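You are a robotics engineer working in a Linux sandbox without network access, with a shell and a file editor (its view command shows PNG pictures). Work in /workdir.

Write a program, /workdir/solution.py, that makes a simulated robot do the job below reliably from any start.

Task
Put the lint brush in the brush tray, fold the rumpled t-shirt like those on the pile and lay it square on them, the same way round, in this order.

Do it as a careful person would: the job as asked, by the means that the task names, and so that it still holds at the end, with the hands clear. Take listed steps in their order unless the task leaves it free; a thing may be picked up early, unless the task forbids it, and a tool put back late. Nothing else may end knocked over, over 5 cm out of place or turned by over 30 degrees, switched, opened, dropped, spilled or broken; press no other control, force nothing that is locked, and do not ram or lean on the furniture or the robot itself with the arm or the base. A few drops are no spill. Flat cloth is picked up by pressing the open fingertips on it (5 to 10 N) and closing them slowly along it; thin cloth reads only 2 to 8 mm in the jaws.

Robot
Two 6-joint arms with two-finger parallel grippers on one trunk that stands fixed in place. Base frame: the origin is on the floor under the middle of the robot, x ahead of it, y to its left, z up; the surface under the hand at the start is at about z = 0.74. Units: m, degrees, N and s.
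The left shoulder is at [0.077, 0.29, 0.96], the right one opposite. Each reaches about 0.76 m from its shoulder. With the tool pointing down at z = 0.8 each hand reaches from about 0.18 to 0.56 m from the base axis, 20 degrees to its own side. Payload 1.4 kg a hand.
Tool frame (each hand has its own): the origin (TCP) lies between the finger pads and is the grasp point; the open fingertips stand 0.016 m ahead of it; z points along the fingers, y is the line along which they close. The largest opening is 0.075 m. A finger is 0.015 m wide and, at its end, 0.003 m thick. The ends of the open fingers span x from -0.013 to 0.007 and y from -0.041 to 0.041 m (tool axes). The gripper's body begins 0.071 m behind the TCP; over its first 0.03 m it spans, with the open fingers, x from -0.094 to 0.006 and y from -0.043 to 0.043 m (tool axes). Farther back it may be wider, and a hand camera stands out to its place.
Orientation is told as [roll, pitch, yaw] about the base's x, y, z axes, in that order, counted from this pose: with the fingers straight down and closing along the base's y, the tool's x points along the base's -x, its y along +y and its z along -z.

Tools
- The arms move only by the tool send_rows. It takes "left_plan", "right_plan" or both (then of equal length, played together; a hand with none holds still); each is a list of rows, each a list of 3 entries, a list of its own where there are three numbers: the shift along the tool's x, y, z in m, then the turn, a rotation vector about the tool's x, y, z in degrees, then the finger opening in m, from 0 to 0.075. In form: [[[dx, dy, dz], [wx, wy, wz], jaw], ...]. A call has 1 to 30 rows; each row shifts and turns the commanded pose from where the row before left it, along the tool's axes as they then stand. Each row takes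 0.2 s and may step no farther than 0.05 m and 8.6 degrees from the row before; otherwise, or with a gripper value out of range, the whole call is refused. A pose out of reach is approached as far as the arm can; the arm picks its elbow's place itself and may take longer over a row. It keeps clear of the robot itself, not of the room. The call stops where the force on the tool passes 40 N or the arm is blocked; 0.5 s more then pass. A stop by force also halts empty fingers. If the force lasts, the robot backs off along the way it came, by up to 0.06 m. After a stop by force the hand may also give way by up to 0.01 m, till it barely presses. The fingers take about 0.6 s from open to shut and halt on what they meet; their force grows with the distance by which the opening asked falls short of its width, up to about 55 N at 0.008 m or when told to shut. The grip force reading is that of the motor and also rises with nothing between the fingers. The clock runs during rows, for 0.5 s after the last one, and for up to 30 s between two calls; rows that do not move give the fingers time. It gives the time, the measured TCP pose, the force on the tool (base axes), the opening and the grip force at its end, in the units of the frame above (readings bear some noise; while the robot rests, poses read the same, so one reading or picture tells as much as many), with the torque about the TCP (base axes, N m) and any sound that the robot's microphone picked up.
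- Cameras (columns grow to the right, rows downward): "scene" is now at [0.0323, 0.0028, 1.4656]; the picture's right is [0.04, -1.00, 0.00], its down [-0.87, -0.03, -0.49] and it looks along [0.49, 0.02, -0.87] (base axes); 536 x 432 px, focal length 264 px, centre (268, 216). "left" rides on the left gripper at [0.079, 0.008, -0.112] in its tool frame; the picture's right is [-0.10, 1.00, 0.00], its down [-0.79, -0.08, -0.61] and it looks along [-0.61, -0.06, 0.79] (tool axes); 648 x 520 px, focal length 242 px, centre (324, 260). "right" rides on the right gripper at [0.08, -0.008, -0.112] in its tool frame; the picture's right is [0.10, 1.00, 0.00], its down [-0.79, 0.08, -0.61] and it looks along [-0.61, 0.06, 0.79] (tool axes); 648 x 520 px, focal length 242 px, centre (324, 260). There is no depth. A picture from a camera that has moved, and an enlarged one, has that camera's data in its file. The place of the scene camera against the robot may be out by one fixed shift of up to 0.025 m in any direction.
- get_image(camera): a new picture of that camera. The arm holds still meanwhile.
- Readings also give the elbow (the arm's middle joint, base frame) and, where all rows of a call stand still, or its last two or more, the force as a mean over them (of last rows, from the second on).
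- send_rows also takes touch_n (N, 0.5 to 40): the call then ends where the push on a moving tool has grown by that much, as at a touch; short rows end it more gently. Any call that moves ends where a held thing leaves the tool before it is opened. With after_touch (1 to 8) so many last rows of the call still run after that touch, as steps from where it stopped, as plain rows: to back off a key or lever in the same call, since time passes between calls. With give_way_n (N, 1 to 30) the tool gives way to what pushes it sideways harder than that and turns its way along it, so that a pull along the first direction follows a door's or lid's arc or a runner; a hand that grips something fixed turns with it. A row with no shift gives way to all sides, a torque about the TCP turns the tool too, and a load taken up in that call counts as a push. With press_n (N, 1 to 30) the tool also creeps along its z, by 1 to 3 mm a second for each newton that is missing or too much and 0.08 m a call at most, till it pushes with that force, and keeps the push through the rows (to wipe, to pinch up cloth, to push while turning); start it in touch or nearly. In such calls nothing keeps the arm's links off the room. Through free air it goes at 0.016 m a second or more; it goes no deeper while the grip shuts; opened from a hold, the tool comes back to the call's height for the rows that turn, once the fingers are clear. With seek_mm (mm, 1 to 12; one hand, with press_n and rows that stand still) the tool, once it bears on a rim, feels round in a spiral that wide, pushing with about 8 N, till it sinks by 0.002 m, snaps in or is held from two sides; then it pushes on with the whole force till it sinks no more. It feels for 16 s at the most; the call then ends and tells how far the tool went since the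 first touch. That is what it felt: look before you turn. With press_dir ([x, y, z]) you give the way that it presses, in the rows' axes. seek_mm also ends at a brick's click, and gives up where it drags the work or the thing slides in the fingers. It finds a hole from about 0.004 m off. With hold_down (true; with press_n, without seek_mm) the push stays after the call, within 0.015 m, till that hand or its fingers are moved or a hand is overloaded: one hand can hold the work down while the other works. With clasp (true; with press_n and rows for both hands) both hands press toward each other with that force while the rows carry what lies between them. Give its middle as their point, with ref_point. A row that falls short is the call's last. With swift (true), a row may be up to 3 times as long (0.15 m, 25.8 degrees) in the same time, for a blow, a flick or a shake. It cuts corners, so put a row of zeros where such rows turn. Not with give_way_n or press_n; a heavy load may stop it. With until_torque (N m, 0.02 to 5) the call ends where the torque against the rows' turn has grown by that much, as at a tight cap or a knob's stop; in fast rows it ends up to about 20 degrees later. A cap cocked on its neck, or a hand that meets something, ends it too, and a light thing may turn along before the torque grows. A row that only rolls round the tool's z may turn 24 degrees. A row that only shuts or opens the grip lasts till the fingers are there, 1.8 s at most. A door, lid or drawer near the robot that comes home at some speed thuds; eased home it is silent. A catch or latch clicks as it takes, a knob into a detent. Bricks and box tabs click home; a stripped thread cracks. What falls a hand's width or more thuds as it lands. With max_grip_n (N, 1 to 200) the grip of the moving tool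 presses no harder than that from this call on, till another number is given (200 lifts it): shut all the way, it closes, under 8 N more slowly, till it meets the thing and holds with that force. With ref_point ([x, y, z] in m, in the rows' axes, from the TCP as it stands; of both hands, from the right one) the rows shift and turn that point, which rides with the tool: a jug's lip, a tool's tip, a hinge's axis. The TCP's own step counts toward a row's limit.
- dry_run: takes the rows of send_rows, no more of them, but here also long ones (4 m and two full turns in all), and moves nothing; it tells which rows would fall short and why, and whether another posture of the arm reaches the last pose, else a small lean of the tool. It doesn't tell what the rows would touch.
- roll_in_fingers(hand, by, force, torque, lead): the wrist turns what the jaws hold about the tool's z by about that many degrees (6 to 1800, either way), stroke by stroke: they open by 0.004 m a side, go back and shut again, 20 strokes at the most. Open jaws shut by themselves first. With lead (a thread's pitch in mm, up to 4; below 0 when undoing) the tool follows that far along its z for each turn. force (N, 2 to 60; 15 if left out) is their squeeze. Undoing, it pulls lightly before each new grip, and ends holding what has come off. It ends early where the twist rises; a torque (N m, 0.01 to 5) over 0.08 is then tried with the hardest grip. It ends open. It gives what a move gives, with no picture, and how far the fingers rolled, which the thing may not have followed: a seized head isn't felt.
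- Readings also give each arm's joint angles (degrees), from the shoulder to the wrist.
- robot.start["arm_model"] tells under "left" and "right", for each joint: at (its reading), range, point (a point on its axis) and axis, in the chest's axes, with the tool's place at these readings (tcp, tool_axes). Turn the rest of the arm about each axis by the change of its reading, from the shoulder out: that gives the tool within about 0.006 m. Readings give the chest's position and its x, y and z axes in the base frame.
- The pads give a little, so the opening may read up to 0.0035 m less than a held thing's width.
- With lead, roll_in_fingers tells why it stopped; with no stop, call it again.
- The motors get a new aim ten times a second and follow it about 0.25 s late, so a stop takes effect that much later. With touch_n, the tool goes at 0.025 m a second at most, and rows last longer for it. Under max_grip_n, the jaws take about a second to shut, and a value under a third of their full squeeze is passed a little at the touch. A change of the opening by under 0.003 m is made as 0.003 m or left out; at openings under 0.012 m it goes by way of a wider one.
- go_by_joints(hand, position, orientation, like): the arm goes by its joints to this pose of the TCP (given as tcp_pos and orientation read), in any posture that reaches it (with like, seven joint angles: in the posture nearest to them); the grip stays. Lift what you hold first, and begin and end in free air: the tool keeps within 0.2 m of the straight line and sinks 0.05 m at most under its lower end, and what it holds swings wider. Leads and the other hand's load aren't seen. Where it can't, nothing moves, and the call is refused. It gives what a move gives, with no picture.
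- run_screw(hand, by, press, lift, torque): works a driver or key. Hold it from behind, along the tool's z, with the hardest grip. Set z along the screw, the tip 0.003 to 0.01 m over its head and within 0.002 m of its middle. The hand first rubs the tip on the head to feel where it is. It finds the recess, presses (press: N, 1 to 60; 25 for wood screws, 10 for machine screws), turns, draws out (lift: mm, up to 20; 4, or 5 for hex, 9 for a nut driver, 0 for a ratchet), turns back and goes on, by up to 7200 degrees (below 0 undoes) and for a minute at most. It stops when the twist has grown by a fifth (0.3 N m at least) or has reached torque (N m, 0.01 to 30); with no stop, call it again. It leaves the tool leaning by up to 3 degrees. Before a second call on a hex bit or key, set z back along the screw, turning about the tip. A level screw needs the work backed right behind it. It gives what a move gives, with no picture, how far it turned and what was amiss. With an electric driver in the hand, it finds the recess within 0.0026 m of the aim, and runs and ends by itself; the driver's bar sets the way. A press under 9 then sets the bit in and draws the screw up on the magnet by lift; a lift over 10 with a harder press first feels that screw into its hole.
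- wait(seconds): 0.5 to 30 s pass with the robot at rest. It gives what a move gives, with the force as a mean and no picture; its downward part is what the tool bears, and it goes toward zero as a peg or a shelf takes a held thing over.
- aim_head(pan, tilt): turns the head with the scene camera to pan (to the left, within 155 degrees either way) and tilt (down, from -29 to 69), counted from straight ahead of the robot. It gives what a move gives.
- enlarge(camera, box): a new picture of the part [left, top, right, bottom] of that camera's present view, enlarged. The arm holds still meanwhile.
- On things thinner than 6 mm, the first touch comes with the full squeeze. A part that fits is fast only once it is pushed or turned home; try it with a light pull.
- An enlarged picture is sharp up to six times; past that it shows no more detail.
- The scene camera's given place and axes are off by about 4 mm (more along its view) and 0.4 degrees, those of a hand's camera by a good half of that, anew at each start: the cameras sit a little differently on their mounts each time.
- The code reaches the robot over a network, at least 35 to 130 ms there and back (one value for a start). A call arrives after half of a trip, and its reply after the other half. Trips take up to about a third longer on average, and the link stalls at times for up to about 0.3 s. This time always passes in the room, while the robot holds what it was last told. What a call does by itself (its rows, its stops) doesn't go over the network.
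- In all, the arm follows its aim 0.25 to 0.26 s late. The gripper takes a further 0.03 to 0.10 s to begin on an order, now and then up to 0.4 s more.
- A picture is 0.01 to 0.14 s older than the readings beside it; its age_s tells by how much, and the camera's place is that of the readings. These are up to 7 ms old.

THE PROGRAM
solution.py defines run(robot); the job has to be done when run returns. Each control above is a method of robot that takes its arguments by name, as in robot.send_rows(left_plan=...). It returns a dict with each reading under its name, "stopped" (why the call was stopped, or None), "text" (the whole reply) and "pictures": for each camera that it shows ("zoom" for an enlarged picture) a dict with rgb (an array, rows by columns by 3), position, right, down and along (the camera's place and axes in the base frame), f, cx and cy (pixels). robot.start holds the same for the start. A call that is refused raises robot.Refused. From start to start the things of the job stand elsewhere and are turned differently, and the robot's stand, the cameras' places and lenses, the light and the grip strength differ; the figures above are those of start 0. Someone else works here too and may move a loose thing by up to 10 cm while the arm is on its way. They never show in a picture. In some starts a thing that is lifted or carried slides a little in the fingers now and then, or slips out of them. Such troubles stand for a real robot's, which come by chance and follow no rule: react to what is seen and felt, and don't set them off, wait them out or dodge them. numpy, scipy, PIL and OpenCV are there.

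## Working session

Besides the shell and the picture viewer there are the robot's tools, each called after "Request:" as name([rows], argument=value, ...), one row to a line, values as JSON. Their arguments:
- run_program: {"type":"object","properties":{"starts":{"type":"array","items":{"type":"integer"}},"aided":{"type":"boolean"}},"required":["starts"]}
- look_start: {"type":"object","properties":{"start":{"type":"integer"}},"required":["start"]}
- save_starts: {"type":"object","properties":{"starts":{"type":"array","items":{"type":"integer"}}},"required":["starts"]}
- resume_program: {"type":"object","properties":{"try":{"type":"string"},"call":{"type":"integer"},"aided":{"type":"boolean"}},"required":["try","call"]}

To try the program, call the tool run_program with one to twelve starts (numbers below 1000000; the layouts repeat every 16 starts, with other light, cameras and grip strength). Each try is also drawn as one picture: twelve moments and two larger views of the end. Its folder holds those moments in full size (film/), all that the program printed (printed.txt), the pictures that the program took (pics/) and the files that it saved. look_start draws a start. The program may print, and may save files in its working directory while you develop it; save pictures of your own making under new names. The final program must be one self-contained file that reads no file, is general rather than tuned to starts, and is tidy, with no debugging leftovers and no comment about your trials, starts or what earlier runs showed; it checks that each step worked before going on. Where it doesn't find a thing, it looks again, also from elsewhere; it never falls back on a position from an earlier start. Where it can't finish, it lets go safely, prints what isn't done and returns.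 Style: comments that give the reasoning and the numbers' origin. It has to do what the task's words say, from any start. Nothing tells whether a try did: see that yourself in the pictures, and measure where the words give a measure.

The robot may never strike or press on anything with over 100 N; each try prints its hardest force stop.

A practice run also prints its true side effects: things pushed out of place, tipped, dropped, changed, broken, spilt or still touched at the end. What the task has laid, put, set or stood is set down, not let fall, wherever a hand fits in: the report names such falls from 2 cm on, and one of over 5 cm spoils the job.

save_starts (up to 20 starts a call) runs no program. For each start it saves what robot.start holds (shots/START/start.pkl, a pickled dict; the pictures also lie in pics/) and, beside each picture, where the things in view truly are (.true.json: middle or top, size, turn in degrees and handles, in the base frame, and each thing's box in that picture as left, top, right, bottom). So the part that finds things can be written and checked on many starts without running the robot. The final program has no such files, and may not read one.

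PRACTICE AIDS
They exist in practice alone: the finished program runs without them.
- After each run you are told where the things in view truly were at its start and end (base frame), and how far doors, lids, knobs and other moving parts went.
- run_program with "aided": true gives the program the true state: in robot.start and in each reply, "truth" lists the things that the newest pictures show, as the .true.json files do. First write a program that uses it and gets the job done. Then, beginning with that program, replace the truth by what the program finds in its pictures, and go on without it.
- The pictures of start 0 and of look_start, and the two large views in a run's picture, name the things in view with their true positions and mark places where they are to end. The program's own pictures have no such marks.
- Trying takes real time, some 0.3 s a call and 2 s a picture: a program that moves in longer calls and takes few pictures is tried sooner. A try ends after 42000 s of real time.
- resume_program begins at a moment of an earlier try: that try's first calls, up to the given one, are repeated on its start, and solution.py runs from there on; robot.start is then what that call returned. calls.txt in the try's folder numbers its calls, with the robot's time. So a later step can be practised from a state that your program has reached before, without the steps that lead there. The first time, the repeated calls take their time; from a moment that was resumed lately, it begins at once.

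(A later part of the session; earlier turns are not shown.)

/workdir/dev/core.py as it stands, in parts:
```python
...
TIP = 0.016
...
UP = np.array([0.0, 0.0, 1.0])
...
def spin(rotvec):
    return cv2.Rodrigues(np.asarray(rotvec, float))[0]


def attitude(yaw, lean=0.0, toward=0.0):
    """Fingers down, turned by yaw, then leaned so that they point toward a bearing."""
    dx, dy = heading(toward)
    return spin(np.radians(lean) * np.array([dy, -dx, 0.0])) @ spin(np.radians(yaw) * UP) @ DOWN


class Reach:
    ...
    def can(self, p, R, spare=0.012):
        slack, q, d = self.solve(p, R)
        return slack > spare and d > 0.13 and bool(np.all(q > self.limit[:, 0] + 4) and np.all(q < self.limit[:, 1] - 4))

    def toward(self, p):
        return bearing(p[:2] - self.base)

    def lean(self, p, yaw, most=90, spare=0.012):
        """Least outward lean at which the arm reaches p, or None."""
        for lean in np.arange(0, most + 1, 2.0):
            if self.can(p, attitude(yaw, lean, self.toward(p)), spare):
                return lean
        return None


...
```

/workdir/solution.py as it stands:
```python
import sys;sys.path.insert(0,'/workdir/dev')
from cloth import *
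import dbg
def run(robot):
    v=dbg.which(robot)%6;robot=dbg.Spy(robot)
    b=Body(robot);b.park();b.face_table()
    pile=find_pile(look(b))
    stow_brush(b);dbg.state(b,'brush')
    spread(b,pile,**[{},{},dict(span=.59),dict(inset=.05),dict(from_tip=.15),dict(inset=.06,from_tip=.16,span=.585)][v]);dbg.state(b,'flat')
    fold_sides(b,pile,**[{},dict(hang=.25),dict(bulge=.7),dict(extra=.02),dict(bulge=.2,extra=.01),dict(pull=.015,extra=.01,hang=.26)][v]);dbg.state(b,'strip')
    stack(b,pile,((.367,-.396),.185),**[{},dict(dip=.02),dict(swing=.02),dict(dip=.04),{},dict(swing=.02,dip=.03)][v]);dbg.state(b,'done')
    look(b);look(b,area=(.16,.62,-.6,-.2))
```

```bash
cd /workdir; cat dev/motion.py; cat dev/brush.py
```

```text
from core import *

OPEN = 0.075
WORK = (0.18, 0.94, -0.66, 0.49)


class Body:
    def __init__(self, robot):
        self.robot = robot
        self.now = robot.start
        self.reach = {h: Reach(robot.start["arm_model"][h], robot.start["chest position"]) for h in HANDS}
        self.aim = {h: self.pose(h) for h in HANDS}
        self.jaw = {h: min(OPEN, self.width(h)) for h in HANDS}

    def pose(self, hand):
        turn = Rotation.from_euler("xyz", self.now[hand + "_orientation"], degrees=True).as_matrix()
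        return np.array(self.now[hand + "_tcp_pos"]), turn @ DOWN

    def width(self, hand):
        return self.now[hand + "_width"]

    def play(self, tracks, **options):
        count = len(next(iter(tracks.values())))
        for first in range(0, count, 30):
            plans = {}
            for hand, track in tracks.items():
                p, R = self.aim[hand]
                rows = []
                for p2, R2, jaw in track[first:first + 30]:
                    turn = Rotation.from_matrix(R.T @ R2).as_rotvec(degrees=True)
                    rows.append([(R.T @ (p2 - p)).tolist(), turn.tolist(), float(np.clip(jaw, 0, OPEN))])
                    p, R = p2, R2
                plans[hand + "_plan"] = rows
            self.now = self.robot.send_rows(**plans, **options)
            short = any("out of reach" in key for key in self.now)
            for hand, track in tracks.items():
                p, R, self.jaw[hand] = track[first:first + 30][-1]
                self.aim[hand] = self.pose(hand) if self.now["stopped"] or short else (p, R)
            if self.now["stopped"] or short:
                return False
        return True

    def tracks(self, ways, step=0.045, turn=8.0, rest=0):
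        """Rows through each hand's waypoints (position, attitude, jaw; None keeps the value)."""
        last = {h: (*self.aim[h], self.jaw[h]) for h in ways}
        tracks = {h: [] for h in ways}
        for k in range(len(next(iter(ways.values())))):
            goal = {h: [old if new is None else new for new, old in zip(ways[h][k], last[h])] for h in ways}
            spins = {h: Rotation.from_matrix(last[h][1].T @ goal[h][1]).as_rotvec() for h in ways}
            size = step[k] if isinstance(step, list) else step
            n = max(max(np.linalg.norm(goal[h][0] - last[h][0]) / size, np.degrees(np.linalg.norm(spins[h])) / turn) for h in ways)
            n = max(1, int(np.ceil(n - 1e-6)))
            for h in ways:
                p, R, jaw = last[h]
                tracks[h] += [(p + (goal[h][0] - p) * s, R @ spin(spins[h] * s), jaw + (goal[h][2] - jaw) * s)
                              for s in np.arange(1, n + 1) / n]
                last[h] = tracks[h][-1]
        return {h: track + track[-1:] * rest for h, track in tracks.items()}

    def go(self, ways, step=0.045, turn=8.0, rest=0, **options):
        ways = {h: way if isinstance(way, list) else [way] for h, way in ways.items()}
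        return self.play(self.tracks(ways, step, turn, rest), **options)

    def jaws(self, hands, openings, **options):
        return self.play({h: [(*self.aim[h], jaw) for jaw in openings] for h in hands}, **options)

    def facing(self, hand, p, yaw, least=0.0, most=90.0):
        """Attitude with this yaw, leaned outward only as far as reaching p needs."""
        reach = self.reach[hand]
        lean = reach.lean(p, yaw, most)
        return attitude(yaw, max(least, most if lean is None else lean), reach.toward(p))

    def spot(self, hand, p, yaw, jaw=None, least=0.0):
        p = np.asarray(p, float)
        return p, self.facing(hand, p, yaw, least), jaw

    def park(self, hands=HANDS):
        homes = {"left": (np.array([0.2, 0.33, 1.02]), attitude(0, 15), OPEN),
                 "right": (np.array([0.18, -0.48, 1.0]), attitude(-50, 10, -50), OPEN)}
        self.go({h: homes[h] for h in hands})

    def picture(self, area=WORK):
        """Enlarged scene picture that just covers an area of the table."""
        corners = [(x, y, TABLE) for x in area[:2] for y in area[2:]]
        uv = project(self.view, corners)
        h, w = self.view["rgb"].shape[:2]
        box = np.r_[np.clip(uv.min(0) - 4, 0, [w, h]), np.clip(uv.max(0) + 4, 0, [w, h])]
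        pic = self.robot.enlarge(camera="scene", box=[int(v) for v in box])["pictures"]["zoom"]
        return dict(pic, position=pic["position"] + np.array([0.004, 0.001, -0.013]))

    def face_table(self):
        self.now = self.robot.aim_head(pan=-3, tilt=57)
        self.view = self.robot.get_image(camera="scene")["pictures"]["scene"]

    def pinch(self, grips, opening=0.04, surface=TABLE, force=6):
        """grips: hand -> (xy, attitude); the hands are already above."""
        ways = {}
        for h, (xy, R) in grips.items():
            tip = at(xy, surface + 0.003 + abs(R[2, 1]) * opening / 2)
            ways[h] = [(tip - TIP * R[:, 2] + 0.015 * UP, R, opening), (tip - TIP * R[:, 2], R, opening)]
        self.go(ways, step=[0.04, 0.015])
        down = unit(sum(-R[2] for _, R in grips.values()))
        jaws = [opening] * 5 + list(np.linspace(opening, 0.014, 4)[1:]) + [0] * 3
        self.play({h: [(self.aim[h][0] - 0.0002 * (i + 1) * UP, self.aim[h][1], jaw) for i, jaw in enumerate(jaws)] for h in grips},
                  press_n=force, press_dir=down.tolist(), max_grip_n=35)

    def rise(self, hands, height=0.04):
        """Lift off after pressing; the press has crept the aim downward, so read its height anew."""
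        self.go({h: (self.aim[h][0] + (0.025 + height) * UP, None, 0) for h in hands}, step=0.03)
        for h in hands:
            self.aim[h][0][2] = self.pose(h)[0][2] + 0.002
from motion import *

GRIP_BACK = 0.034


def look(body, z=TABLE + 0.005, area=WORK):
    return Plan(body.picture(area), z, area)


def grip_brush(body, hand, middle, yaw, tool_yaw):
    spot = at(middle - GRIP_BACK * heading(yaw), TABLE + TIP + 0.003)
    R = body.facing(hand, spot + 0.04 * UP, tool_yaw)
    spot = spot + 0.5 * 0.05 * abs(R[2, 1]) * UP
    body.go({hand: [body.spot(hand, spot + 0.15 * UP, tool_yaw, 0.06), (spot + 0.04 * UP, R, 0.06), (spot, R, 0.06)]}, step=[0.045, 0.04, 0.015])
    body.jaws([hand], [0, 0], max_grip_n=30)
    return spot, R


def stow_brush(body):
    plan = look(body)
    middle, yaw = find_brush(plan)
    tray = find_tray(plan)
    spot, R = grip_brush(body, "left", middle, yaw, yaw)
    relay, relay_yaw = np.array([0.305, 0.215]), -5.0
    goal = at(relay - GRIP_BACK * heading(relay_yaw), spot[2])
    R2 = spin(np.radians(relay_yaw - yaw) * UP) @ R
    body.go({"left": [(spot + 0.04 * UP, R, None), (goal + 0.04 * UP, R2, None), (goal, R2, None)]}, step=[0.02, 0.04, 0.012])
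    body.jaws(["left"], [0.06])
    body.go({"left": [(goal + 0.1 * UP, R2, None), (np.array([0.3, 0.35, 1.04]), attitude(0, 20), OPEN)]})
    middle, yaw = find_brush(look(body))
    body.go({"right": (np.array([0.3, -0.1, 0.95]), attitude(20), None)})
    spot, R = grip_brush(body, "right", middle, yaw, yaw)
    centre, tray_yaw, _, _ = tray
    best = None
    for head in (tray_yaw, tray_yaw + 180, tray_yaw - 8, tray_yaw + 172):
        goal = at(centre - GRIP_BACK * heading(head) - [0.014, 0], TABLE + 0.03)
        out = head + 90 if heading(head + 90) @ (centre - body.reach["right"].base) > 0 else head - 90
        out += 0.5 * wrap(body.reach["right"].toward(centre) - out)
        for lean in range(0, 56, 2):
            R2 = attitude(head, lean, out)
            if body.reach["right"].can(goal + 0.04 * UP, R2, 0.008):
                if best is None or lean < best[0]:
                    best = lean, goal, R2, head
                break
    lean, goal, R2, head = best
    body.note = best
    body.go({"right": [(spot + 0.1 * UP, body.facing("right", spot + 0.1 * UP, yaw), None), (np.array([0.45, -0.1, 0.9]), attitude(wrap(head) / 2 , 15, 20), None),
                       (goal + [-0.05, 0, 0.09], R2, None), (goal + 0.04 * UP, R2, None)]}, step=[0.025, 0.045, 0.045, 0.03])
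    body.go({"right": (goal - 0.005 * UP, R2, None)}, step=0.01)
    body.jaws(["right"], [0.045], max_grip_n=200)
    body.go({"right": [(goal - 0.05 * R2[:, 2] + 0.02 * UP, R2, None), (goal - 0.12 * R2[:, 2] + 0.05 * UP, R2, None)]}, step=[0.02, 0.045])
    body.park()
```

```bash
cd /workdir; cat dev/cloth.py; cat dev/dbg.py dev/fake.py dev/v.py dev/mont.py dev/top.py
```

```text
from brush import *

PILE_TOP = TABLE + 0.04


def outline(plan, mask):
    contours, _ = cv2.findContours(mask.astype(np.uint8), cv2.RETR_EXTERNAL, cv2.CHAIN_APPROX_NONE)
    c = max(contours, key=len)[:, 0]
    return plan.xy[c[:, 1], c[:, 0]]


def find_pile(plan):
    parts = blobs(opened(filled(plan.blue), 0.008), 0.04)
    def fullness(blob):
        _, _, a, b = box_of(plan.xy[blob])
        return blob.sum() * Plan.CELL ** 2 / (a * b)
    return max(parts, key=fullness)


def shirt_mask(plan, pile):
    return filled(blobs(opened(closed(plan.blue, 0.002) & ~grown(pile, 0.006), 0.004), 0.02)[0])


def find_collar(edge, toward):
    """The two collar points: ends of the hull's side that spans the neck hollow."""
    hull = np.sort(cv2.convexHull(np.round(edge * 1000).astype(np.int32), returnPoints=False)[:, 0])
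    centre = edge.mean(0)
    best = None
    for i, j in zip(hull, np.roll(hull, -1)):
        a, b = edge[i], edge[j]
        span = np.linalg.norm(b - a)
        if not 0.12 < span < 0.21:
            continue
        out = unit([b[1] - a[1], a[0] - b[0]])
        out *= np.sign(out @ (a - centre))
        between = edge[i:j] if i < j else np.r_[edge[i:], edge[:j]]
        depth = ((a - between) @ out).max()
        if 0.008 < depth < 0.05 and out @ toward > 0.7 and (best is None or out @ toward > best[0]):
            best = out @ toward, a, b, out
    return best and best[1:]


def ends_of_line(plan, mask, point, direction):
    s = np.arange(-0.8, 0.8, 0.001)
    pts = point + s[:, None] * direction
    rc = np.round(plan.cell(pts)).astype(int)
    ok = (rc >= 0).all(1) & (rc < mask.shape).all(1)
    inside = pts[ok][mask[rc[ok, 0], rc[ok, 1]]]
    return inside[0], inside[-1]


def fit_line(points):
    vx, vy, x, y = cv2.fitLine(points.astype(np.float32) * 1000, cv2.DIST_HUBER, 2, 0.01, 0.01)[:, 0]
    return np.array([x, y]) / 1000, np.array([vx, vy], float)


def sweep(body, yaws, ys, path, step=0.04, rest=0, slant=None):
    """Both hands through (x, z) waypoints of the fingertips, each at its own y."""
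    ways = {}
    for h in HANDS:
        ways[h] = []
        for x, z in path:
            tip = np.array([x, ys[h], z])
            lean = max(body.reach[k].lean(np.array([x, ys[k], z]), yaws[k], spare=0.02) or 0 if body.reach[k].lean(np.array([x, ys[k], z]), yaws[k], spare=0.02) is not None else 90 for k in HANDS)
            R = attitude(yaws[h], lean, 0)
            ways[h].append((tip - TIP * R[:, 2], R, None))
    return body.go(ways, step=step, rest=rest)


def release(body, hands=HANDS, opening=0.025):
    ways = {}
    for h in hands:
        p, R = body.aim[h]
        ways[h] = [(p + 0.0005 * UP, R, opening), (p + 0.001 * UP, R, opening), (p + 0.04 * UP, R, opening), (p + 0.09 * UP, R, opening)]
    body.go(ways, step=[0.02, 0.02, 0.02, 0.05])


def spread(body, pile, inset=0.085, from_tip=0.18, span=0.57):
    plan = look(body)
    mask = shirt_mask(plan, pile)
    edge = outline(plan, mask)
    corner = edge[np.argmax(edge @ [-1, 1])]
    tip = edge[np.argmax(edge @ [0.6, 1])]
    H = ends_of_line(plan, mask, corner - [0, inset], np.array([1.0, 0]))[0] + [0.012, 0]
    L = plan.lift(ends_of_line(plan, mask, tip - [0, from_tip], np.array([1.0, 0]))[1], TABLE + 0.02) - [0.02, 0]
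    body.robot.log('spread', H, L)
    Rl = body.facing("left", at(L, 0.78), -110)
    body.go({"left": [body.spot("left", at(L, 0.86), -110, 0.05), (at(L, 0.82), Rl, 0.05)]})
    body.pinch({"left": (L, Rl)}, 0.05)
    body.rise(["left"])
    Rr = body.facing("right", at(H, 0.8), 90)
    body.go({"left": [body.spot("left", [0.56, 0.2, 0.86], -90), body.spot("left", [0.53, 0.31, 0.86], -90)], "right": [body.spot("right", [0.26, 0.0, 0.88], 90, 0.04), (at(H, 0.8), Rr, 0.04)]})
    body.pinch({"right": (H, Rr)})
    body.rise(["right"])
    yaws = {"left": -90, "right": 90}
    ys = {"left": 0.38, "right": 0.38 - span}
    body.go({"left": (np.array([0.5, 0.36, 1.0]), attitude(-90, 30), None), "right": (np.array([0.38, -0.08, 1.0]), attitude(90, 30, 10), None)})
    sweep(body, yaws, ys, [(0.5, 1.12), (0.55, 1.28), (0.68, 1.25), (0.70, 1.2), (0.62, 1.1), (0.45, 0.93), (0.3, 0.8), (0.24, 0.76)])
    release(body)
    body.park()


def fold_sides(body, pile, width=0.286, hang=0.272, bulge=0.4, pull=0.0, inward=0.02, extra=0.0):
    plan = look(body)
    mask = shirt_mask(plan, pile)
    edge = outline(plan, mask)
    a, b, up = find_collar(edge, np.array([0, 1.0]))
    neck = (a + b) / 2
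    across = np.array([up[1], -up[0]])
    rel = (edge - neck) @ np.c_[across, up]
    _, axis = fit_line(edge[(rel[:, 0] > 0.12) & (rel[:, 1] < -0.33) & (rel[:, 1] > -0.55)])
    axis *= np.sign(axis @ up)
    across = np.array([axis[1], -axis[0]])
    hem, shoulder = ends_of_line(plan, mask, neck + across * width / 2, axis)
    pts = {"left": shoulder - inward * axis, "right": hem + inward * axis}
    body.robot.log('fold', neck, bearing(up), bearing(axis), hem, shoulder)
    yaws = {"left": -90, "right": 90}
    turn = bearing(axis) - 90
    grips = {h: (pts[h], body.facing(h, at(pts[h], 0.79), yaws[h] + turn)) for h in HANDS}
    body.go({h: [body.spot(h, at(pts[h] - [0.05, 0], 0.88), yaws[h] + turn, 0.04), (at(pts[h], 0.79), grips[h][1], 0.04)] for h in HANDS})
    for h in HANDS:
        body.robot.get_image(camera=h)
    body.pinch(grips)
    body.rise(HANDS)
    for h in HANDS:
        body.robot.get_image(camera=h)
    span = np.linalg.norm(pts["left"] - pts["right"]) + extra
    ys = {"left": 0.38, "right": 0.38 - span}
    near = 0.26
    sweep(body, yaws, ys, [(0.52, 0.95), (0.52, 1.1), (0.52, 1.26)], rest=2)
    body.robot.get_image(camera="scene")
    sweep(body, yaws, ys, [(0.5, 1.23), (0.3, TABLE + hang + 0.01), (near, TABLE + hang)], step=0.03)
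    body.picture()
    run = width - 0.015 + pull
    path = []
    for t in np.linspace(0, 1, 9)[1:]:
        chord = np.array([t, 1 - t])
        q = chord + bulge * (unit(chord) - chord)
        path.append((near + run * q[0], TABLE + 0.012 + (hang - 0.012) * q[1]))
    sweep(body, yaws, ys, path, step=0.03)
    release(body)
    body.park()


def stack(body, pile, pile_box, length=0.365, inward=0.018, reach_x=0.5, swing=0.045, dip=0.0):
    plan = look(body)
    mask = shirt_mask(plan, pile)
    edge = outline(plan, mask)
    middle, yaw, _, _ = box_of(edge)
    axis = heading(yaw) * np.sign(heading(yaw)[1])
    across = np.array([axis[1], -axis[0]])
    top = np.percentile((edge - middle) @ axis, 99)
    near, far = ends_of_line(plan, mask, middle + axis * (top - length - 0.008), across)
    pts = {"left": near + inward * across, "right": far - inward * across}
    body.robot.log('stack', near, far, bearing(across))
    yaw = bearing(across)
    grips = {"left": (pts["left"], attitude(yaw, 10, yaw + 180)), "right": (pts["right"], body.facing("right", at(pts["right"], 0.79), yaw))}
    body.go({h: [(at(pts[h] + [0.02 * (h == "left"), 0], 0.88), body.facing(h, at(pts[h], 0.88), yaw), 0.04), (at(pts[h], 0.80), grips[h][1], 0.04)] for h in HANDS})
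    body.pinch(grips)
    body.rise(HANDS)
    span = np.linalg.norm(pts["left"] - pts["right"])
    def pair(mid, z, yaw, tilt=0):
        out = {}
        for h, sign in (("left", -1), ("right", 1)):
            tip = at(np.array(mid) + sign * span / 2 * heading(yaw), z)
            lean = body.reach[h].lean(tip, yaw, spare=0.004)
            R = spin(np.radians(tilt) * np.array([0, 1.0, 0])) @ attitude(yaw, 90 if lean is None else lean, body.reach[h].toward(tip))
            out[h] = (tip - TIP * R[:, 2], R, None)
        return out
    def run(stops, step):
        stops = [pair(*s) for s in stops]
        return body.go({h: [s[h] for s in stops] for h in HANDS}, step=step)
    mid = (pts["left"] + pts["right"]) / 2
    (px, py), x0 = pile_box
    high = PILE_TOP + length + 0.015
    run([(mid + [0.01, 0], 0.92, yaw), (mid + [0.02, -0.03], 1.03, -25), ((0.42, -0.05), 1.13, -55), ((0.42, -0.2), high, -90), ((0.40, py), high, -90)], 0.04)
    body.robot.get_image(camera="scene")
    run([((reach_x, py), high - 0.015, -90), ((reach_x, py), high - 0.04 - dip, -90), ((0.42, py), 1.0 - dip, -90), ((0.3, py), 0.89, -90), ((0.23, py), 0.83, -90, 10), ((x0 + 0.01, py), PILE_TOP + 0.02, -90, 20)], [swing, 0.04, 0.035, 0.035, 0.03, 0.02])
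    release(body)
    body.go({"left": body.spot("left", [0.3, 0.0, 0.98], -45)})
    body.park()
import sys,time,pickle,json,numpy as np
class Spy:
    """logs every call to log.txt"""
    def __init__(s,robot):
        s._r=robot;s.Refused=robot.Refused;s.start=dict(robot.start);s.n=0;s.t0=time.time();s.truth=robot.start.get('truth')
        s.f=open('log.txt','w',buffering=1)
        if 'arm_model' not in s.start: s.start['arm_model']=pickle.load(open('/workdir/shots/0/start.pkl','rb'))['arm_model']
        s.body=None
    def log(s,*a): print(*a,file=s.f)
    def shirt(s):
        for t in s.truth or []:
            if t['name']=='cleanroom t-shirt': return t
    def __getattr__(s,name):
        fn=getattr(s._r,name)
        def call(**kw):
            r=fn(**kw);s.n+=1
            if r.get('truth'): s.truth=r['truth']
            o={k:(len(v) if 'plan' in k else v) for k,v in kw.items()}
            s.log(f'#{s.n} {name} {o} t={r.get("clock")} real={time.time()-s.t0:.0f}',*(['STOP',r['stopped']] if r.get('stopped') else []),*[f'!!{k}: {v}' for k,v in r.items() if 'reach' in k or 'sound' in k or 'short' in k])
            if name=='send_rows':
                for h in('left','right'):
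                    if h+'_plan' in kw: s.log('     ',h[0],r[h+'_tcp_pos'],r[h+'_orientation'],'F',r[h+'_wrist_force'],'w',r[h+'_width'],'g',r[h+'_gripper_force'])
            if name in('enlarge','get_image') and kw['camera']=='scene' and r.get('truth') and s.shirt():
                t=s.shirt();s.log('      shirt',t.get('own_corners'),'neck',t.get('neck'),'open',t.get('lies_open'),'top',t.get('top_z'),{k:v for k,v in t.items() if k not in('own_corners','neck','lies_open','top_z','corners','box','name','centre')})
            return r
        return call
def which(robot):
    import os
    return int(os.getcwd().split('start')[-1].split('_')[0])
def state(body,tag):
    pickle.dump(dict(aim=body.aim,jaw=body.jaw,view=body.view,n=body.robot.n),open(f'state_{tag}.pkl','wb'));body.robot.log('== state',tag,'after call',body.robot.n)
def restore(body,path):
    d=pickle.load(open(path,'rb'));body.aim=d['aim'];body.jaw=d['jaw'];body.view=d['view']
"""dry run of the solution against saved pictures: checks code paths and reach"""
import sys,pickle,glob,numpy as np,os
from top import loadpic
from core import *
class Fake:
    Refused=RuntimeError
    def __init__(s,zooms):
        s.start=pickle.load(open('/workdir/shots/1/start.pkl','rb'));s.now=dict(s.start);s.now.pop('pictures');s.zooms=list(zooms);s.t=0
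        s.reach={h:Reach(s.start['arm_model'][h],s.start['chest position']) for h in HANDS}
    def send_rows(s,**kw):
        r=dict(s.now)
        for h in HANDS:
            if h+'_plan' not in kw: continue
            p=np.array(r[h+'_tcp_pos']);R=Rotation.from_euler('xyz',r[h+'_orientation'],degrees=True).as_matrix()@DOWN
            for i,(d,w,j) in enumerate(kw[h+'_plan']):
                k=3 if kw.get('swift') else 1
                assert np.linalg.norm(d)<=.05*k and np.linalg.norm(w)<=8.6*k,(d,w)
                p=p+R@d;R=R@spin(np.radians(w))
                sl,q,dd=s.reach[h].solve(p,R)
                if sl<.001 or dd<.1 or (np.abs(q-[0,90,0])>[87,87,117]).any(): print('UNREACH call',s.t,h,i,np.round(p,3),round(sl,3),np.round(q),round(dd,2))
            r[h+'_tcp_pos']=list(np.round(p,5));r[h+'_orientation']=list(Rotation.from_matrix(R@DOWN).as_euler('xyz',degrees=True));r[h+'_width']=max(j,.004);n=i+1
        s.t+=1;r['clock']=round(r['clock']+.2*n+.6,1);s.now=r;return r
    def aim_head(s,**k): return s.now
    def get_image(s,camera): return {'pictures':{camera:loadpic('/workdir/runs/007_start1/pics/003_scene.png') if camera=='scene' else s.start['pictures'][camera]}}
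    def enlarge(s,**k): return {'pictures':{'zoom':loadpic(s.zooms.pop(0) if len(s.zooms)>1 else s.zooms[0])}}
if __name__=='__main__':
    os.makedirs('/tmp/f_start0',exist_ok=True);zs=[os.path.abspath(z) for z in sys.argv[1:]];os.chdir('/tmp/f_start0')
    import runpy
    runpy.run_path('/workdir/solution.py')['run'](Fake(zs))
"""v.py out cols res file... : top views for scene pictures"""
import sys,glob
from top import *
from mont import mont
fs=sys.argv[4:];ims=[]
for f in fs:
    p=loadpic(f)
    if 'zoom' in f or 'scene' in f: p['position']=p['position']+[.004,.001,-.013]
    ims.append(top(p,res=float(sys.argv[3]),xr=(.14,.9),yr=(-.62,.52)))
mont(ims,sys.argv[1],int(sys.argv[2]),1,[f.replace('runs/','').replace('/pics','') for f in fs])
import sys,cv2,numpy as np
def mont(files,out,cols=4,scale=1.0,labels=None):
    ims=[]
    for i,f in enumerate(files):
        im=cv2.imread(f) if isinstance(f,str) else f.copy()
        if scale!=1: im=cv2.resize(im,None,fx=scale,fy=scale,interpolation=cv2.INTER_AREA if scale<1 else cv2.INTER_CUBIC)
        lab=labels[i] if labels else (f[-28:] if isinstance(f,str) else str(i))
        cv2.putText(im,str(lab),(3,14),0,0.45,(0,0,0),3);cv2.putText(im,str(lab),(3,14),0,0.45,(0,255,255),1)
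        ims.append(im)
    h=max(i.shape[0] for i in ims);w=max(i.shape[1] for i in ims)
    rows=(len(ims)+cols-1)//cols
    M=np.zeros((rows*h,cols*w,3),np.uint8)
    for k,im in enumerate(ims):
        M[k//cols*h:k//cols*h+im.shape[0],k%cols*w:k%cols*w+im.shape[1]]=im
    cv2.imwrite(out,M)
if __name__=='__main__':
    mont(sys.argv[4:],sys.argv[1],int(sys.argv[2]),float(sys.argv[3]))
import sys,json,cv2,numpy as np
def loadpic(f):
    p=json.load(open(f.replace('.png','.json')));p={k:np.array(v) if isinstance(v,list) else v for k,v in p.items()};p['rgb']=cv2.imread(f)[...,::-1];return p
def proj(p,X):
    d=np.asarray(X)-p['position'];z=d@p['along']
    return np.stack([p['cx']+p['f']*(d@p['right'])/z,p['cy']+p['f']*(d@p['down'])/z],-1)
def ray(p,u,v,z=.74):
    d=p['along']+p['right']*(u-p['cx'])/p['f']+p['down']*(v-p['cy'])/p['f']
    return p['position']+d*(z-p['position'][2])/d[2]
def top(p,z=.745,res=.0015,xr=(.1,1.02),yr=(-.7,.6),grid=True,marks=()):
    xs=np.arange(xr[1],xr[0],-res);ys=np.arange(yr[1],yr[0],-res)
    X=np.stack(np.broadcast_arrays(xs[:,None],ys[None],z),-1);uv=proj(p,X).astype(np.float32)
    im=cv2.remap(np.ascontiguousarray(p['rgb'][...,::-1]),uv[...,0]-.5,uv[...,1]-.5,cv2.INTER_CUBIC)
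    if grid:
        for x in np.arange(np.ceil(xr[0]*10),xr[1]*10)/10:
            v=int((xr[1]-x)/res);cv2.putText(im,f'{x:.1f}',(0,v+4),0,.35,(0,0,255),1)
            for y in np.arange(np.ceil(yr[0]*10),yr[1]*10)/10: cv2.circle(im,(int((yr[1]-y)/res),v),1,(0,0,255),-1)
        for y in np.arange(np.ceil(yr[0]*10),yr[1]*10)/10: cv2.putText(im,f'{y:.1f}',(int((yr[1]-y)/res)-10,im.shape[0]-4),0,.35,(0,0,255),1)
    for m in marks: cv2.drawMarker(im,(int((yr[1]-m[1])/res),int((xr[1]-m[0])/res)),(0,255,0),0,8)
    return im
if __name__=='__main__':
    from mont import mont
    mont([top(loadpic(f),res=float(sys.argv[3])) for f in sys.argv[4:]],sys.argv[1],int(sys.argv[2]),1,[f[-30:] for f in sys.argv[4:]])
```

View /workdir/start0/pics/000_scene.png

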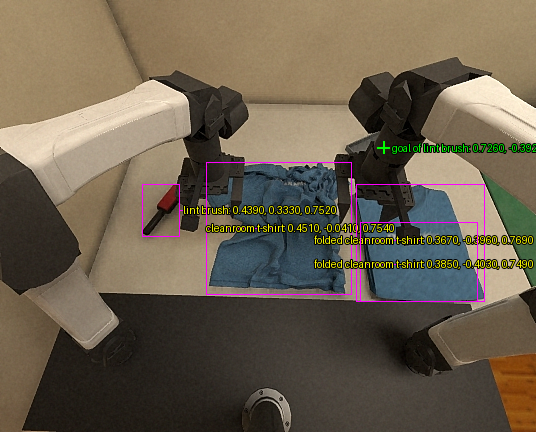

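```bash
cd /workdir; ls runs/007_start3/pics | head -40; cat shots/0/pics/*scene.true.json | head -c 3000; ls view | head -50
```

```text
000_left.json
000_left.png
000_right.json
000_right.png
000_scene.json
000_scene.png
003_scene.json
003_scene.png
004_zoom.json
004_zoom.png
012_zoom.json
012_zoom.png
019_right.json
019_right.png
021_right.json
021_right.png
023_right.json
023_right.png
027_zoom.json
027_zoom.png
030_left.json
030_left.png
038_right.json
038_right.png
045_scene.json
045_scene.png
052_zoom.json
052_zoom.png
{"time_s": 0.0, "things": [{"name": "lint brush", "centre": [0.439, 0.333, 0.752], "size": [0.185, 0.048, 0.025], "yaw": -24.0, "tilt": 0, "foot_top_z": [0.74, 0.765], "box": [142, 184, 179, 236]}, {"name": "brush tray", "top": [0.726, -0.392, 0.744], "size": [0.25, 0.1], "yaw": -59.0}, {"name": "cleanroom t-shirt", "centre": [0.451, -0.041, 0.754], "corners": [[0.212, 0.164, 0.742], [0.196, -0.188, 0.774], [0.568, -0.246, 0.744], [0.594, 0.231, 0.747]], "top_z": 0.792, "own_corners": [[0.212, 0.164, 0.742], [0.201, -0.19, 0.764], [0.577, -0.237, 0.743], [0.594, 0.231, 0.747]], "lies_open": 0.44, "neck": [0.597, -0.049, 0.77], "box": [206, 162, 351, 294]}, {"name": "folded cleanroom t-shirt", "centre": [0.367, -0.396, 0.769], "size": [0.286, 0.372, 0.02], "yaw": -89.0, "tilt": 0, "foot_top_z": [0.76, 0.779], "box": [356, 184, 484, 301]}, {"name": "folded cleanroom t-shirt", "centre": [0.385, -0.403, 0.749], "size": [0.286, 0.372, 0.02], "yaw": -91.0, "tilt": 0, "foot_top_z": [0.736, 0.762], "box": [360, 222, 477, 301]}]}a.png
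b.png
```

```bash
cd /workdir; python3 dev/v.py view/a.png 2 .0017 runs/007_start3/pics/027_zoom.png runs/007_start3/pics/052_zoom.png runs/007_start1/pics/052_zoom.png runs/007_start0/pics/004_zoom.png; ls runs/007_start1/pics | tail -4
```

```text
045_scene.json
045_scene.png
052_zoom.json
052_zoom.png
```

View /workdir/view/a.png

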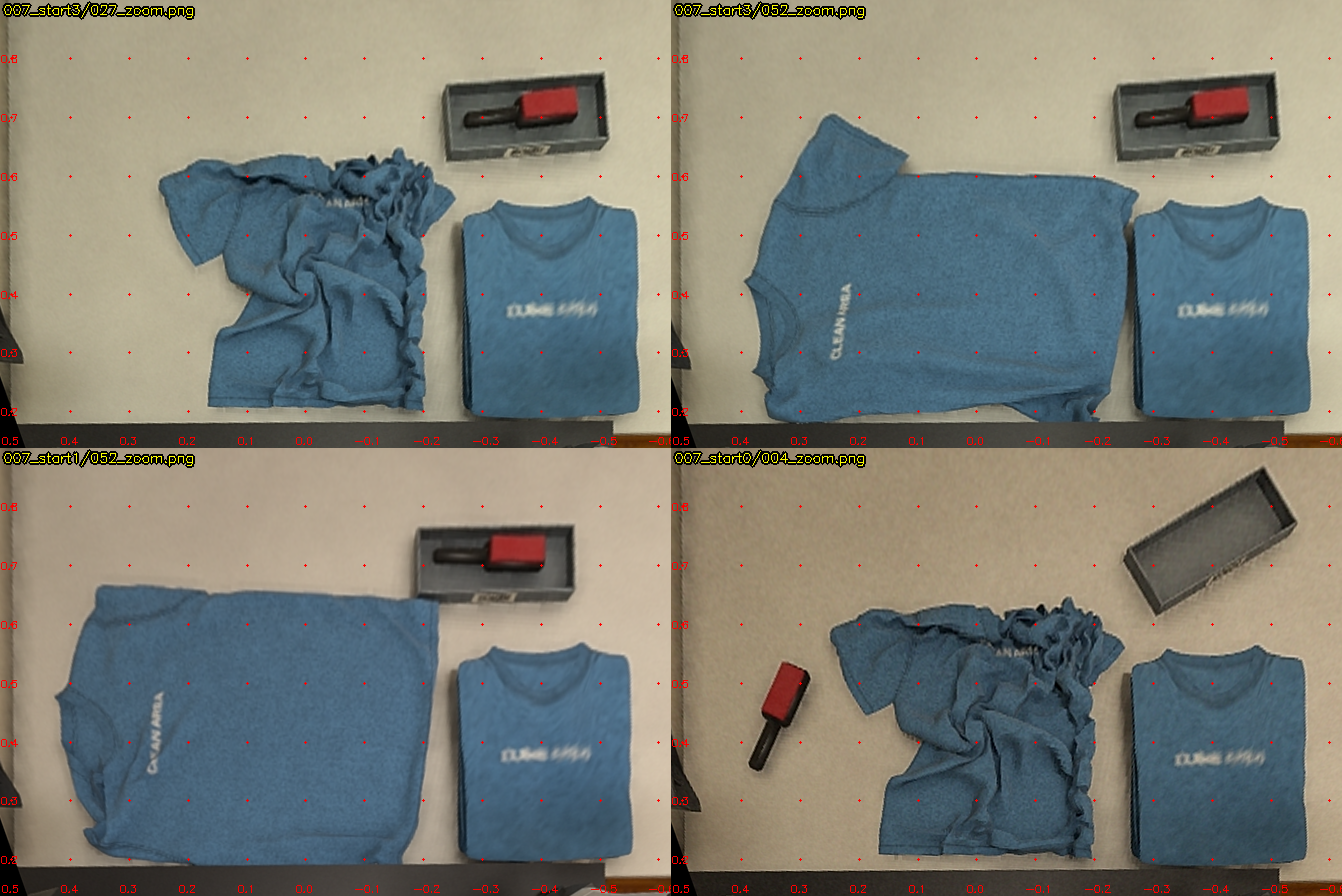

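```bash
cd /workdir; python3 - <<'E'
import re
s=open('dev/cloth.py').read()
old=s[s.index("            lean = body.reach[h].lean(tip, yaw, spare=0.004)"):s.index("            out[h] = (tip - TIP")]
new='''            for lean in range(0, 91, 2):
                R = spin(np.radians(tilt) * np.array([0, 1.0, 0])) @ attitude(yaw, lean, body.reach[h].toward(tip))
                if all(body.reach[h].can(tip - TIP * R[:, 2] + dz * UP, R, 0.004) for dz in (0, 0.09 if z < 0.85 else 0)) and lean >= (z - 0.92) * 150:
                    break
'''
s=s.replace(old,new)
open('dev/cloth.py','w').write(s)
E
python3 dev/fake.py runs/007_start3/pics/004_zoom.png runs/007_start3/pics/004_zoom.png runs/007_start3/pics/012_zoom.png runs/007_start3/pics/027_zoom.png runs/007_start3/pics/052_zoom.png
```

```text
(no output)
```

Request:
run_program(starts=[0,1,2,3,4,5], aided=true)

```text
start 0: the program ran to its end; ended at 127 s after 62 calls; force stops 0; side effects: none; picture: runs/008_start0/film.png
truly, at the start (base frame, m): lint brush middle [0.439, 0.333, 0.752], turned -24.0 degrees; brush tray top [0.726, -0.392, 0.744], turned -59.0 degrees; cleanroom t-shirt middle [0.451, -0.041, 0.754], its own corners (two of the hem, then the upper outer ends) [[0.212, 0.164, 0.742], [0.201, -0.19, 0.764], [0.577, -0.237, 0.743], [0.594, 0.231, 0.747]], the middle of its top edge [0.597, -0.049, 0.77], 44% lying open; folded cleanroom t-shirt middle [0.367, -0.396, 0.769], turned -89.0 degrees; folded cleanroom t-shirt middle [0.385, -0.403, 0.749], turned -91.0 degrees
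truly, at the end (base frame, m): lint brush middle [0.752, -0.393, 0.756], turned -65.0 degrees; brush tray top [0.725, -0.391, 0.744], turned -59.0 degrees; cleanroom t-shirt middle [0.406, 0.113, 0.749], its own corners (two of the hem, then the upper outer ends) [[0.37, -0.25, 0.742], [0.456, -0.225, 0.742], [0.334, 0.323, 0.746], [0.507, 0.255, 0.741]], the middle of its top edge [0.401, 0.408, 0.742], 45% lying open; folded cleanroom t-shirt middle [0.367, -0.396, 0.769], turned -89.0 degrees; folded cleanroom t-shirt middle [0.385, -0.403, 0.749], turned -91.0 degrees

start 1: the program ran to its end; ended at 124 s after 62 calls; force stops 0; side effects: none; picture: runs/008_start1/film.png
truly, at the start (base frame, m): lint brush middle [0.401, 0.337, 0.752], turned -8.0 degrees; brush tray top [0.686, -0.323, 0.744], turned -90.0 degrees; cleanroom t-shirt middle [0.451, -0.041, 0.754], its own corners (two of the hem, then the upper outer ends) [[0.212, 0.164, 0.742], [0.201, -0.19, 0.764], [0.577, -0.237, 0.743], [0.594, 0.231, 0.747]], the middle of its top edge [0.597, -0.049, 0.77], 44% lying open; folded cleanroom t-shirt middle [0.367, -0.396, 0.769], turned -89.0 degrees; folded cleanroom t-shirt middle [0.385, -0.403, 0.749], turned -91.0 degrees
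truly, at the end (base frame, m): lint brush middle [0.678, -0.315, 0.756], turned -94.0 degrees; brush tray top [0.686, -0.323, 0.744], turned -90.0 degrees; cleanroom t-shirt middle [0.422, -0.01, 0.757], its own corners (two of the hem, then the upper outer ends) [[0.562, -0.186, 0.744], [0.534, -0.188, 0.773], [0.648, -0.036, 0.742], [0.428, 0.2, 0.742]], the middle of its top edge [0.405, 0.211, 0.746], 37% lying open; folded cleanroom t-shirt middle [0.367, -0.396, 0.769], turned -89.0 degrees; folded cleanroom t-shirt middle [0.385, -0.403, 0.749], turned -91.0 degrees

start 2: the program crashed; ended at 79 s after 34 calls; force stops 0; side effects: none; picture: runs/008_start2/film.png
truly, at the start (base frame, m): lint brush middle [0.332, 0.304, 0.752], turned -35.0 degrees; brush tray top [0.738, -0.373, 0.744], turned -80.0 degrees; cleanroom t-shirt middle [0.451, -0.041, 0.754], its own corners (two of the hem, then the upper outer ends) [[0.212, 0.164, 0.742], [0.201, -0.19, 0.764], [0.577, -0.237, 0.743], [0.594, 0.231, 0.747]], the middle of its top edge [0.597, -0.049, 0.77], 44% lying open; folded cleanroom t-shirt middle [0.367, -0.396, 0.769], turned -89.0 degrees; folded cleanroom t-shirt middle [0.385, -0.403, 0.749], turned -91.0 degrees
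truly, at the end (base frame, m): lint brush middle [0.725, -0.386, 0.756], turned 101.0 degrees; brush tray top [0.734, -0.373, 0.744], turned -81.0 degrees; cleanroom t-shirt middle [0.385, 0.14, 0.748], its own corners (two of the hem, then the upper outer ends) [[0.223, -0.16, 0.742], [0.586, -0.218, 0.753], [0.677, 0.328, 0.744], [0.353, 0.343, 0.744]], the middle of its top edge [0.34, 0.311, 0.746], 68% lying open; folded cleanroom t-shirt middle [0.367, -0.396, 0.769], turned -89.0 degrees; folded cleanroom t-shirt middle [0.385, -0.403, 0.749], turned -91.0 degrees
Traceback (most recent call last):
  File "solution.py", line 10, in run
    fold_sides(b,pile,**[{},dict(hang=.25),dict(bulge=.7),dict(extra=.02),dict(bulge=.2,extra=.01),dict(pull=.015,extra=.01,hang=.26)][v]);dbg.state(b,'strip')
    ~~~~~~~~~~^^^^^^^^^^^^^^^^^^^^^^^^^^^^^^^^^^^^^^^^^^^^^^^^^^^^^^^^^^^^^^^^^^^^^^^^^^^^^^^^^^^^^^^^^^^^^^^^^^^^^^^^^^^^^^^^^^^^^^^^^^^^
  File "/workdir/dev/cloth.py", line 107, in fold_sides
    a, b, up = find_collar(edge, np.array([0, 1.0]))
    ^^^^^^^^
TypeError: cannot unpack non-iterable NoneType object

start 3: the program crashed; ended at 80 s after 34 calls; force stops 0; side effects: none; picture: runs/008_start3/film.png
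truly, at the start (base frame, m): lint brush middle [0.41, 0.292, 0.752], turned 5.0 degrees; cleanroom t-shirt middle [0.451, -0.041, 0.754], its own corners (two of the hem, then the upper outer ends) [[0.212, 0.164, 0.742], [0.201, -0.19, 0.764], [0.577, -0.237, 0.743], [0.594, 0.231, 0.747]], the middle of its top edge [0.597, -0.049, 0.77], 44% lying open; folded cleanroom t-shirt middle [0.367, -0.396, 0.769], turned -89.0 degrees; folded cleanroom t-shirt middle [0.385, -0.403, 0.749], turned -91.0 degrees
truly, at the end (base frame, m): lint brush middle [0.677, -0.372, 0.756], turned 98.0 degrees; brush tray top [0.685, -0.365, 0.744], turned -86.0 degrees; cleanroom t-shirt middle [0.399, 0.147, 0.747], its own corners (two of the hem, then the upper outer ends) [[0.193, -0.144, 0.742], [0.609, -0.214, 0.746], [0.702, 0.324, 0.745], [0.331, 0.345, 0.741]], the middle of its top edge [0.345, 0.392, 0.743], 75% lying open; folded cleanroom t-shirt middle [0.367, -0.396, 0.769], turned -89.0 degrees; folded cleanroom t-shirt middle [0.385, -0.403, 0.749], turned -91.0 degrees
Traceback (most recent call last):
  File "solution.py", line 10, in run
    fold_sides(b,pile,**[{},dict(hang=.25),dict(bulge=.7),dict(extra=.02),dict(bulge=.2,extra=.01),dict(pull=.015,extra=.01,hang=.26)][v]);dbg.state(b,'strip')
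    ~~~~~~~~~~^^^^^^^^^^^^^^^^^^^^^^^^^^^^^^^^^^^^^^^^^^^^^^^^^^^^^^^^^^^^^^^^^^^^^^^^^^^^^^^^^^^^^^^^^^^^^^^^^^^^^^^^^^^^^^^^^^^^^^^^^^^^
  File "/workdir/dev/cloth.py", line 107, in fold_sides
    a, b, up = find_collar(edge, np.array([0, 1.0]))
    ^^^^^^^^
TypeError: cannot unpack non-iterable NoneType object

start 4: the program crashed; ended at 74 s after 34 calls; force stops 0; side effects: none; picture: runs/008_start4/film.png
truly, at the start (base frame, m): lint brush middle [0.328, 0.245, 0.752], turned -20.0 degrees; cleanroom t-shirt middle [0.451, -0.041, 0.754], its own corners (two of the hem, then the upper outer ends) [[0.212, 0.164, 0.742], [0.201, -0.19, 0.764], [0.577, -0.237, 0.743], [0.594, 0.231, 0.747]], the middle of its top edge [0.597, -0.049, 0.77], 44% lying open; folded cleanroom t-shirt middle [0.367, -0.396, 0.769], turned -89.0 degrees; folded cleanroom t-shirt middle [0.385, -0.403, 0.749], turned -91.0 degrees
truly, at the end (base frame, m): lint brush middle [0.733, -0.352, 0.756], turned 81.0 degrees; brush tray top [0.734, -0.345, 0.744], turned -103.0 degrees; cleanroom t-shirt middle [0.39, 0.181, 0.749], its own corners (two of the hem, then the upper outer ends) [[0.244, -0.022, 0.742], [0.438, -0.189, 0.742], [0.735, 0.258, 0.745], [0.343, 0.357, 0.741]], the middle of its top edge [0.422, 0.351, 0.742], 65% lying open; folded cleanroom t-shirt middle [0.367, -0.396, 0.769], turned -89.0 degrees; folded cleanroom t-shirt middle [0.385, -0.403, 0.749], turned -91.0 degrees
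Traceback (most recent call last):
  File "solution.py", line 10, in run
    fold_sides(b,pile,**[{},dict(hang=.25),dict(bulge=.7),dict(extra=.02),dict(bulge=.2,extra=.01),dict(pull=.015,extra=.01,hang=.26)][v]);dbg.state(b,'strip')
    ~~~~~~~~~~^^^^^^^^^^^^^^^^^^^^^^^^^^^^^^^^^^^^^^^^^^^^^^^^^^^^^^^^^^^^^^^^^^^^^^^^^^^^^^^^^^^^^^^^^^^^^^^^^^^^^^^^^^^^^^^^^^^^^^^^^^^^
  File "/workdir/dev/cloth.py", line 107, in fold_sides
    a, b, up = find_collar(edge, np.array([0, 1.0]))
    ^^^^^^^^
TypeError: cannot unpack non-iterable NoneType object

start 5: the program ran to its end; ended at 124 s after 63 calls; force stops 0; side effects: none; picture: runs/008_start5/film.png
truly, at the start (base frame, m): lint brush middle [0.399, 0.276, 0.752], turned 18.0 degrees; cleanroom t-shirt middle [0.451, -0.041, 0.754], its own corners (two of the hem, then the upper outer ends) [[0.212, 0.164, 0.742], [0.201, -0.19, 0.764], [0.577, -0.237, 0.743], [0.594, 0.231, 0.747]], the middle of its top edge [0.597, -0.049, 0.77], 44% lying open; folded cleanroom t-shirt middle [0.367, -0.396, 0.769], turned -89.0 degrees; folded cleanroom t-shirt middle [0.385, -0.403, 0.749], turned -91.0 degrees
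truly, at the end (base frame, m): brush tray top [0.752, -0.31, 0.744], turned -78.0 degrees; cleanroom t-shirt middle [0.408, 0.132, 0.748], its own corners (two of the hem, then the upper outer ends) [[0.205, -0.087, 0.742], [0.65, -0.207, 0.748], [0.715, 0.327, 0.743], [0.28, 0.296, 0.741]], the middle of its top edge [0.354, 0.401, 0.742], 78% lying open; folded cleanroom t-shirt middle [0.367, -0.396, 0.769], turned -89.0 degrees; folded cleanroom t-shirt middle [0.385, -0.403, 0.749], turned -91.0 degrees
```

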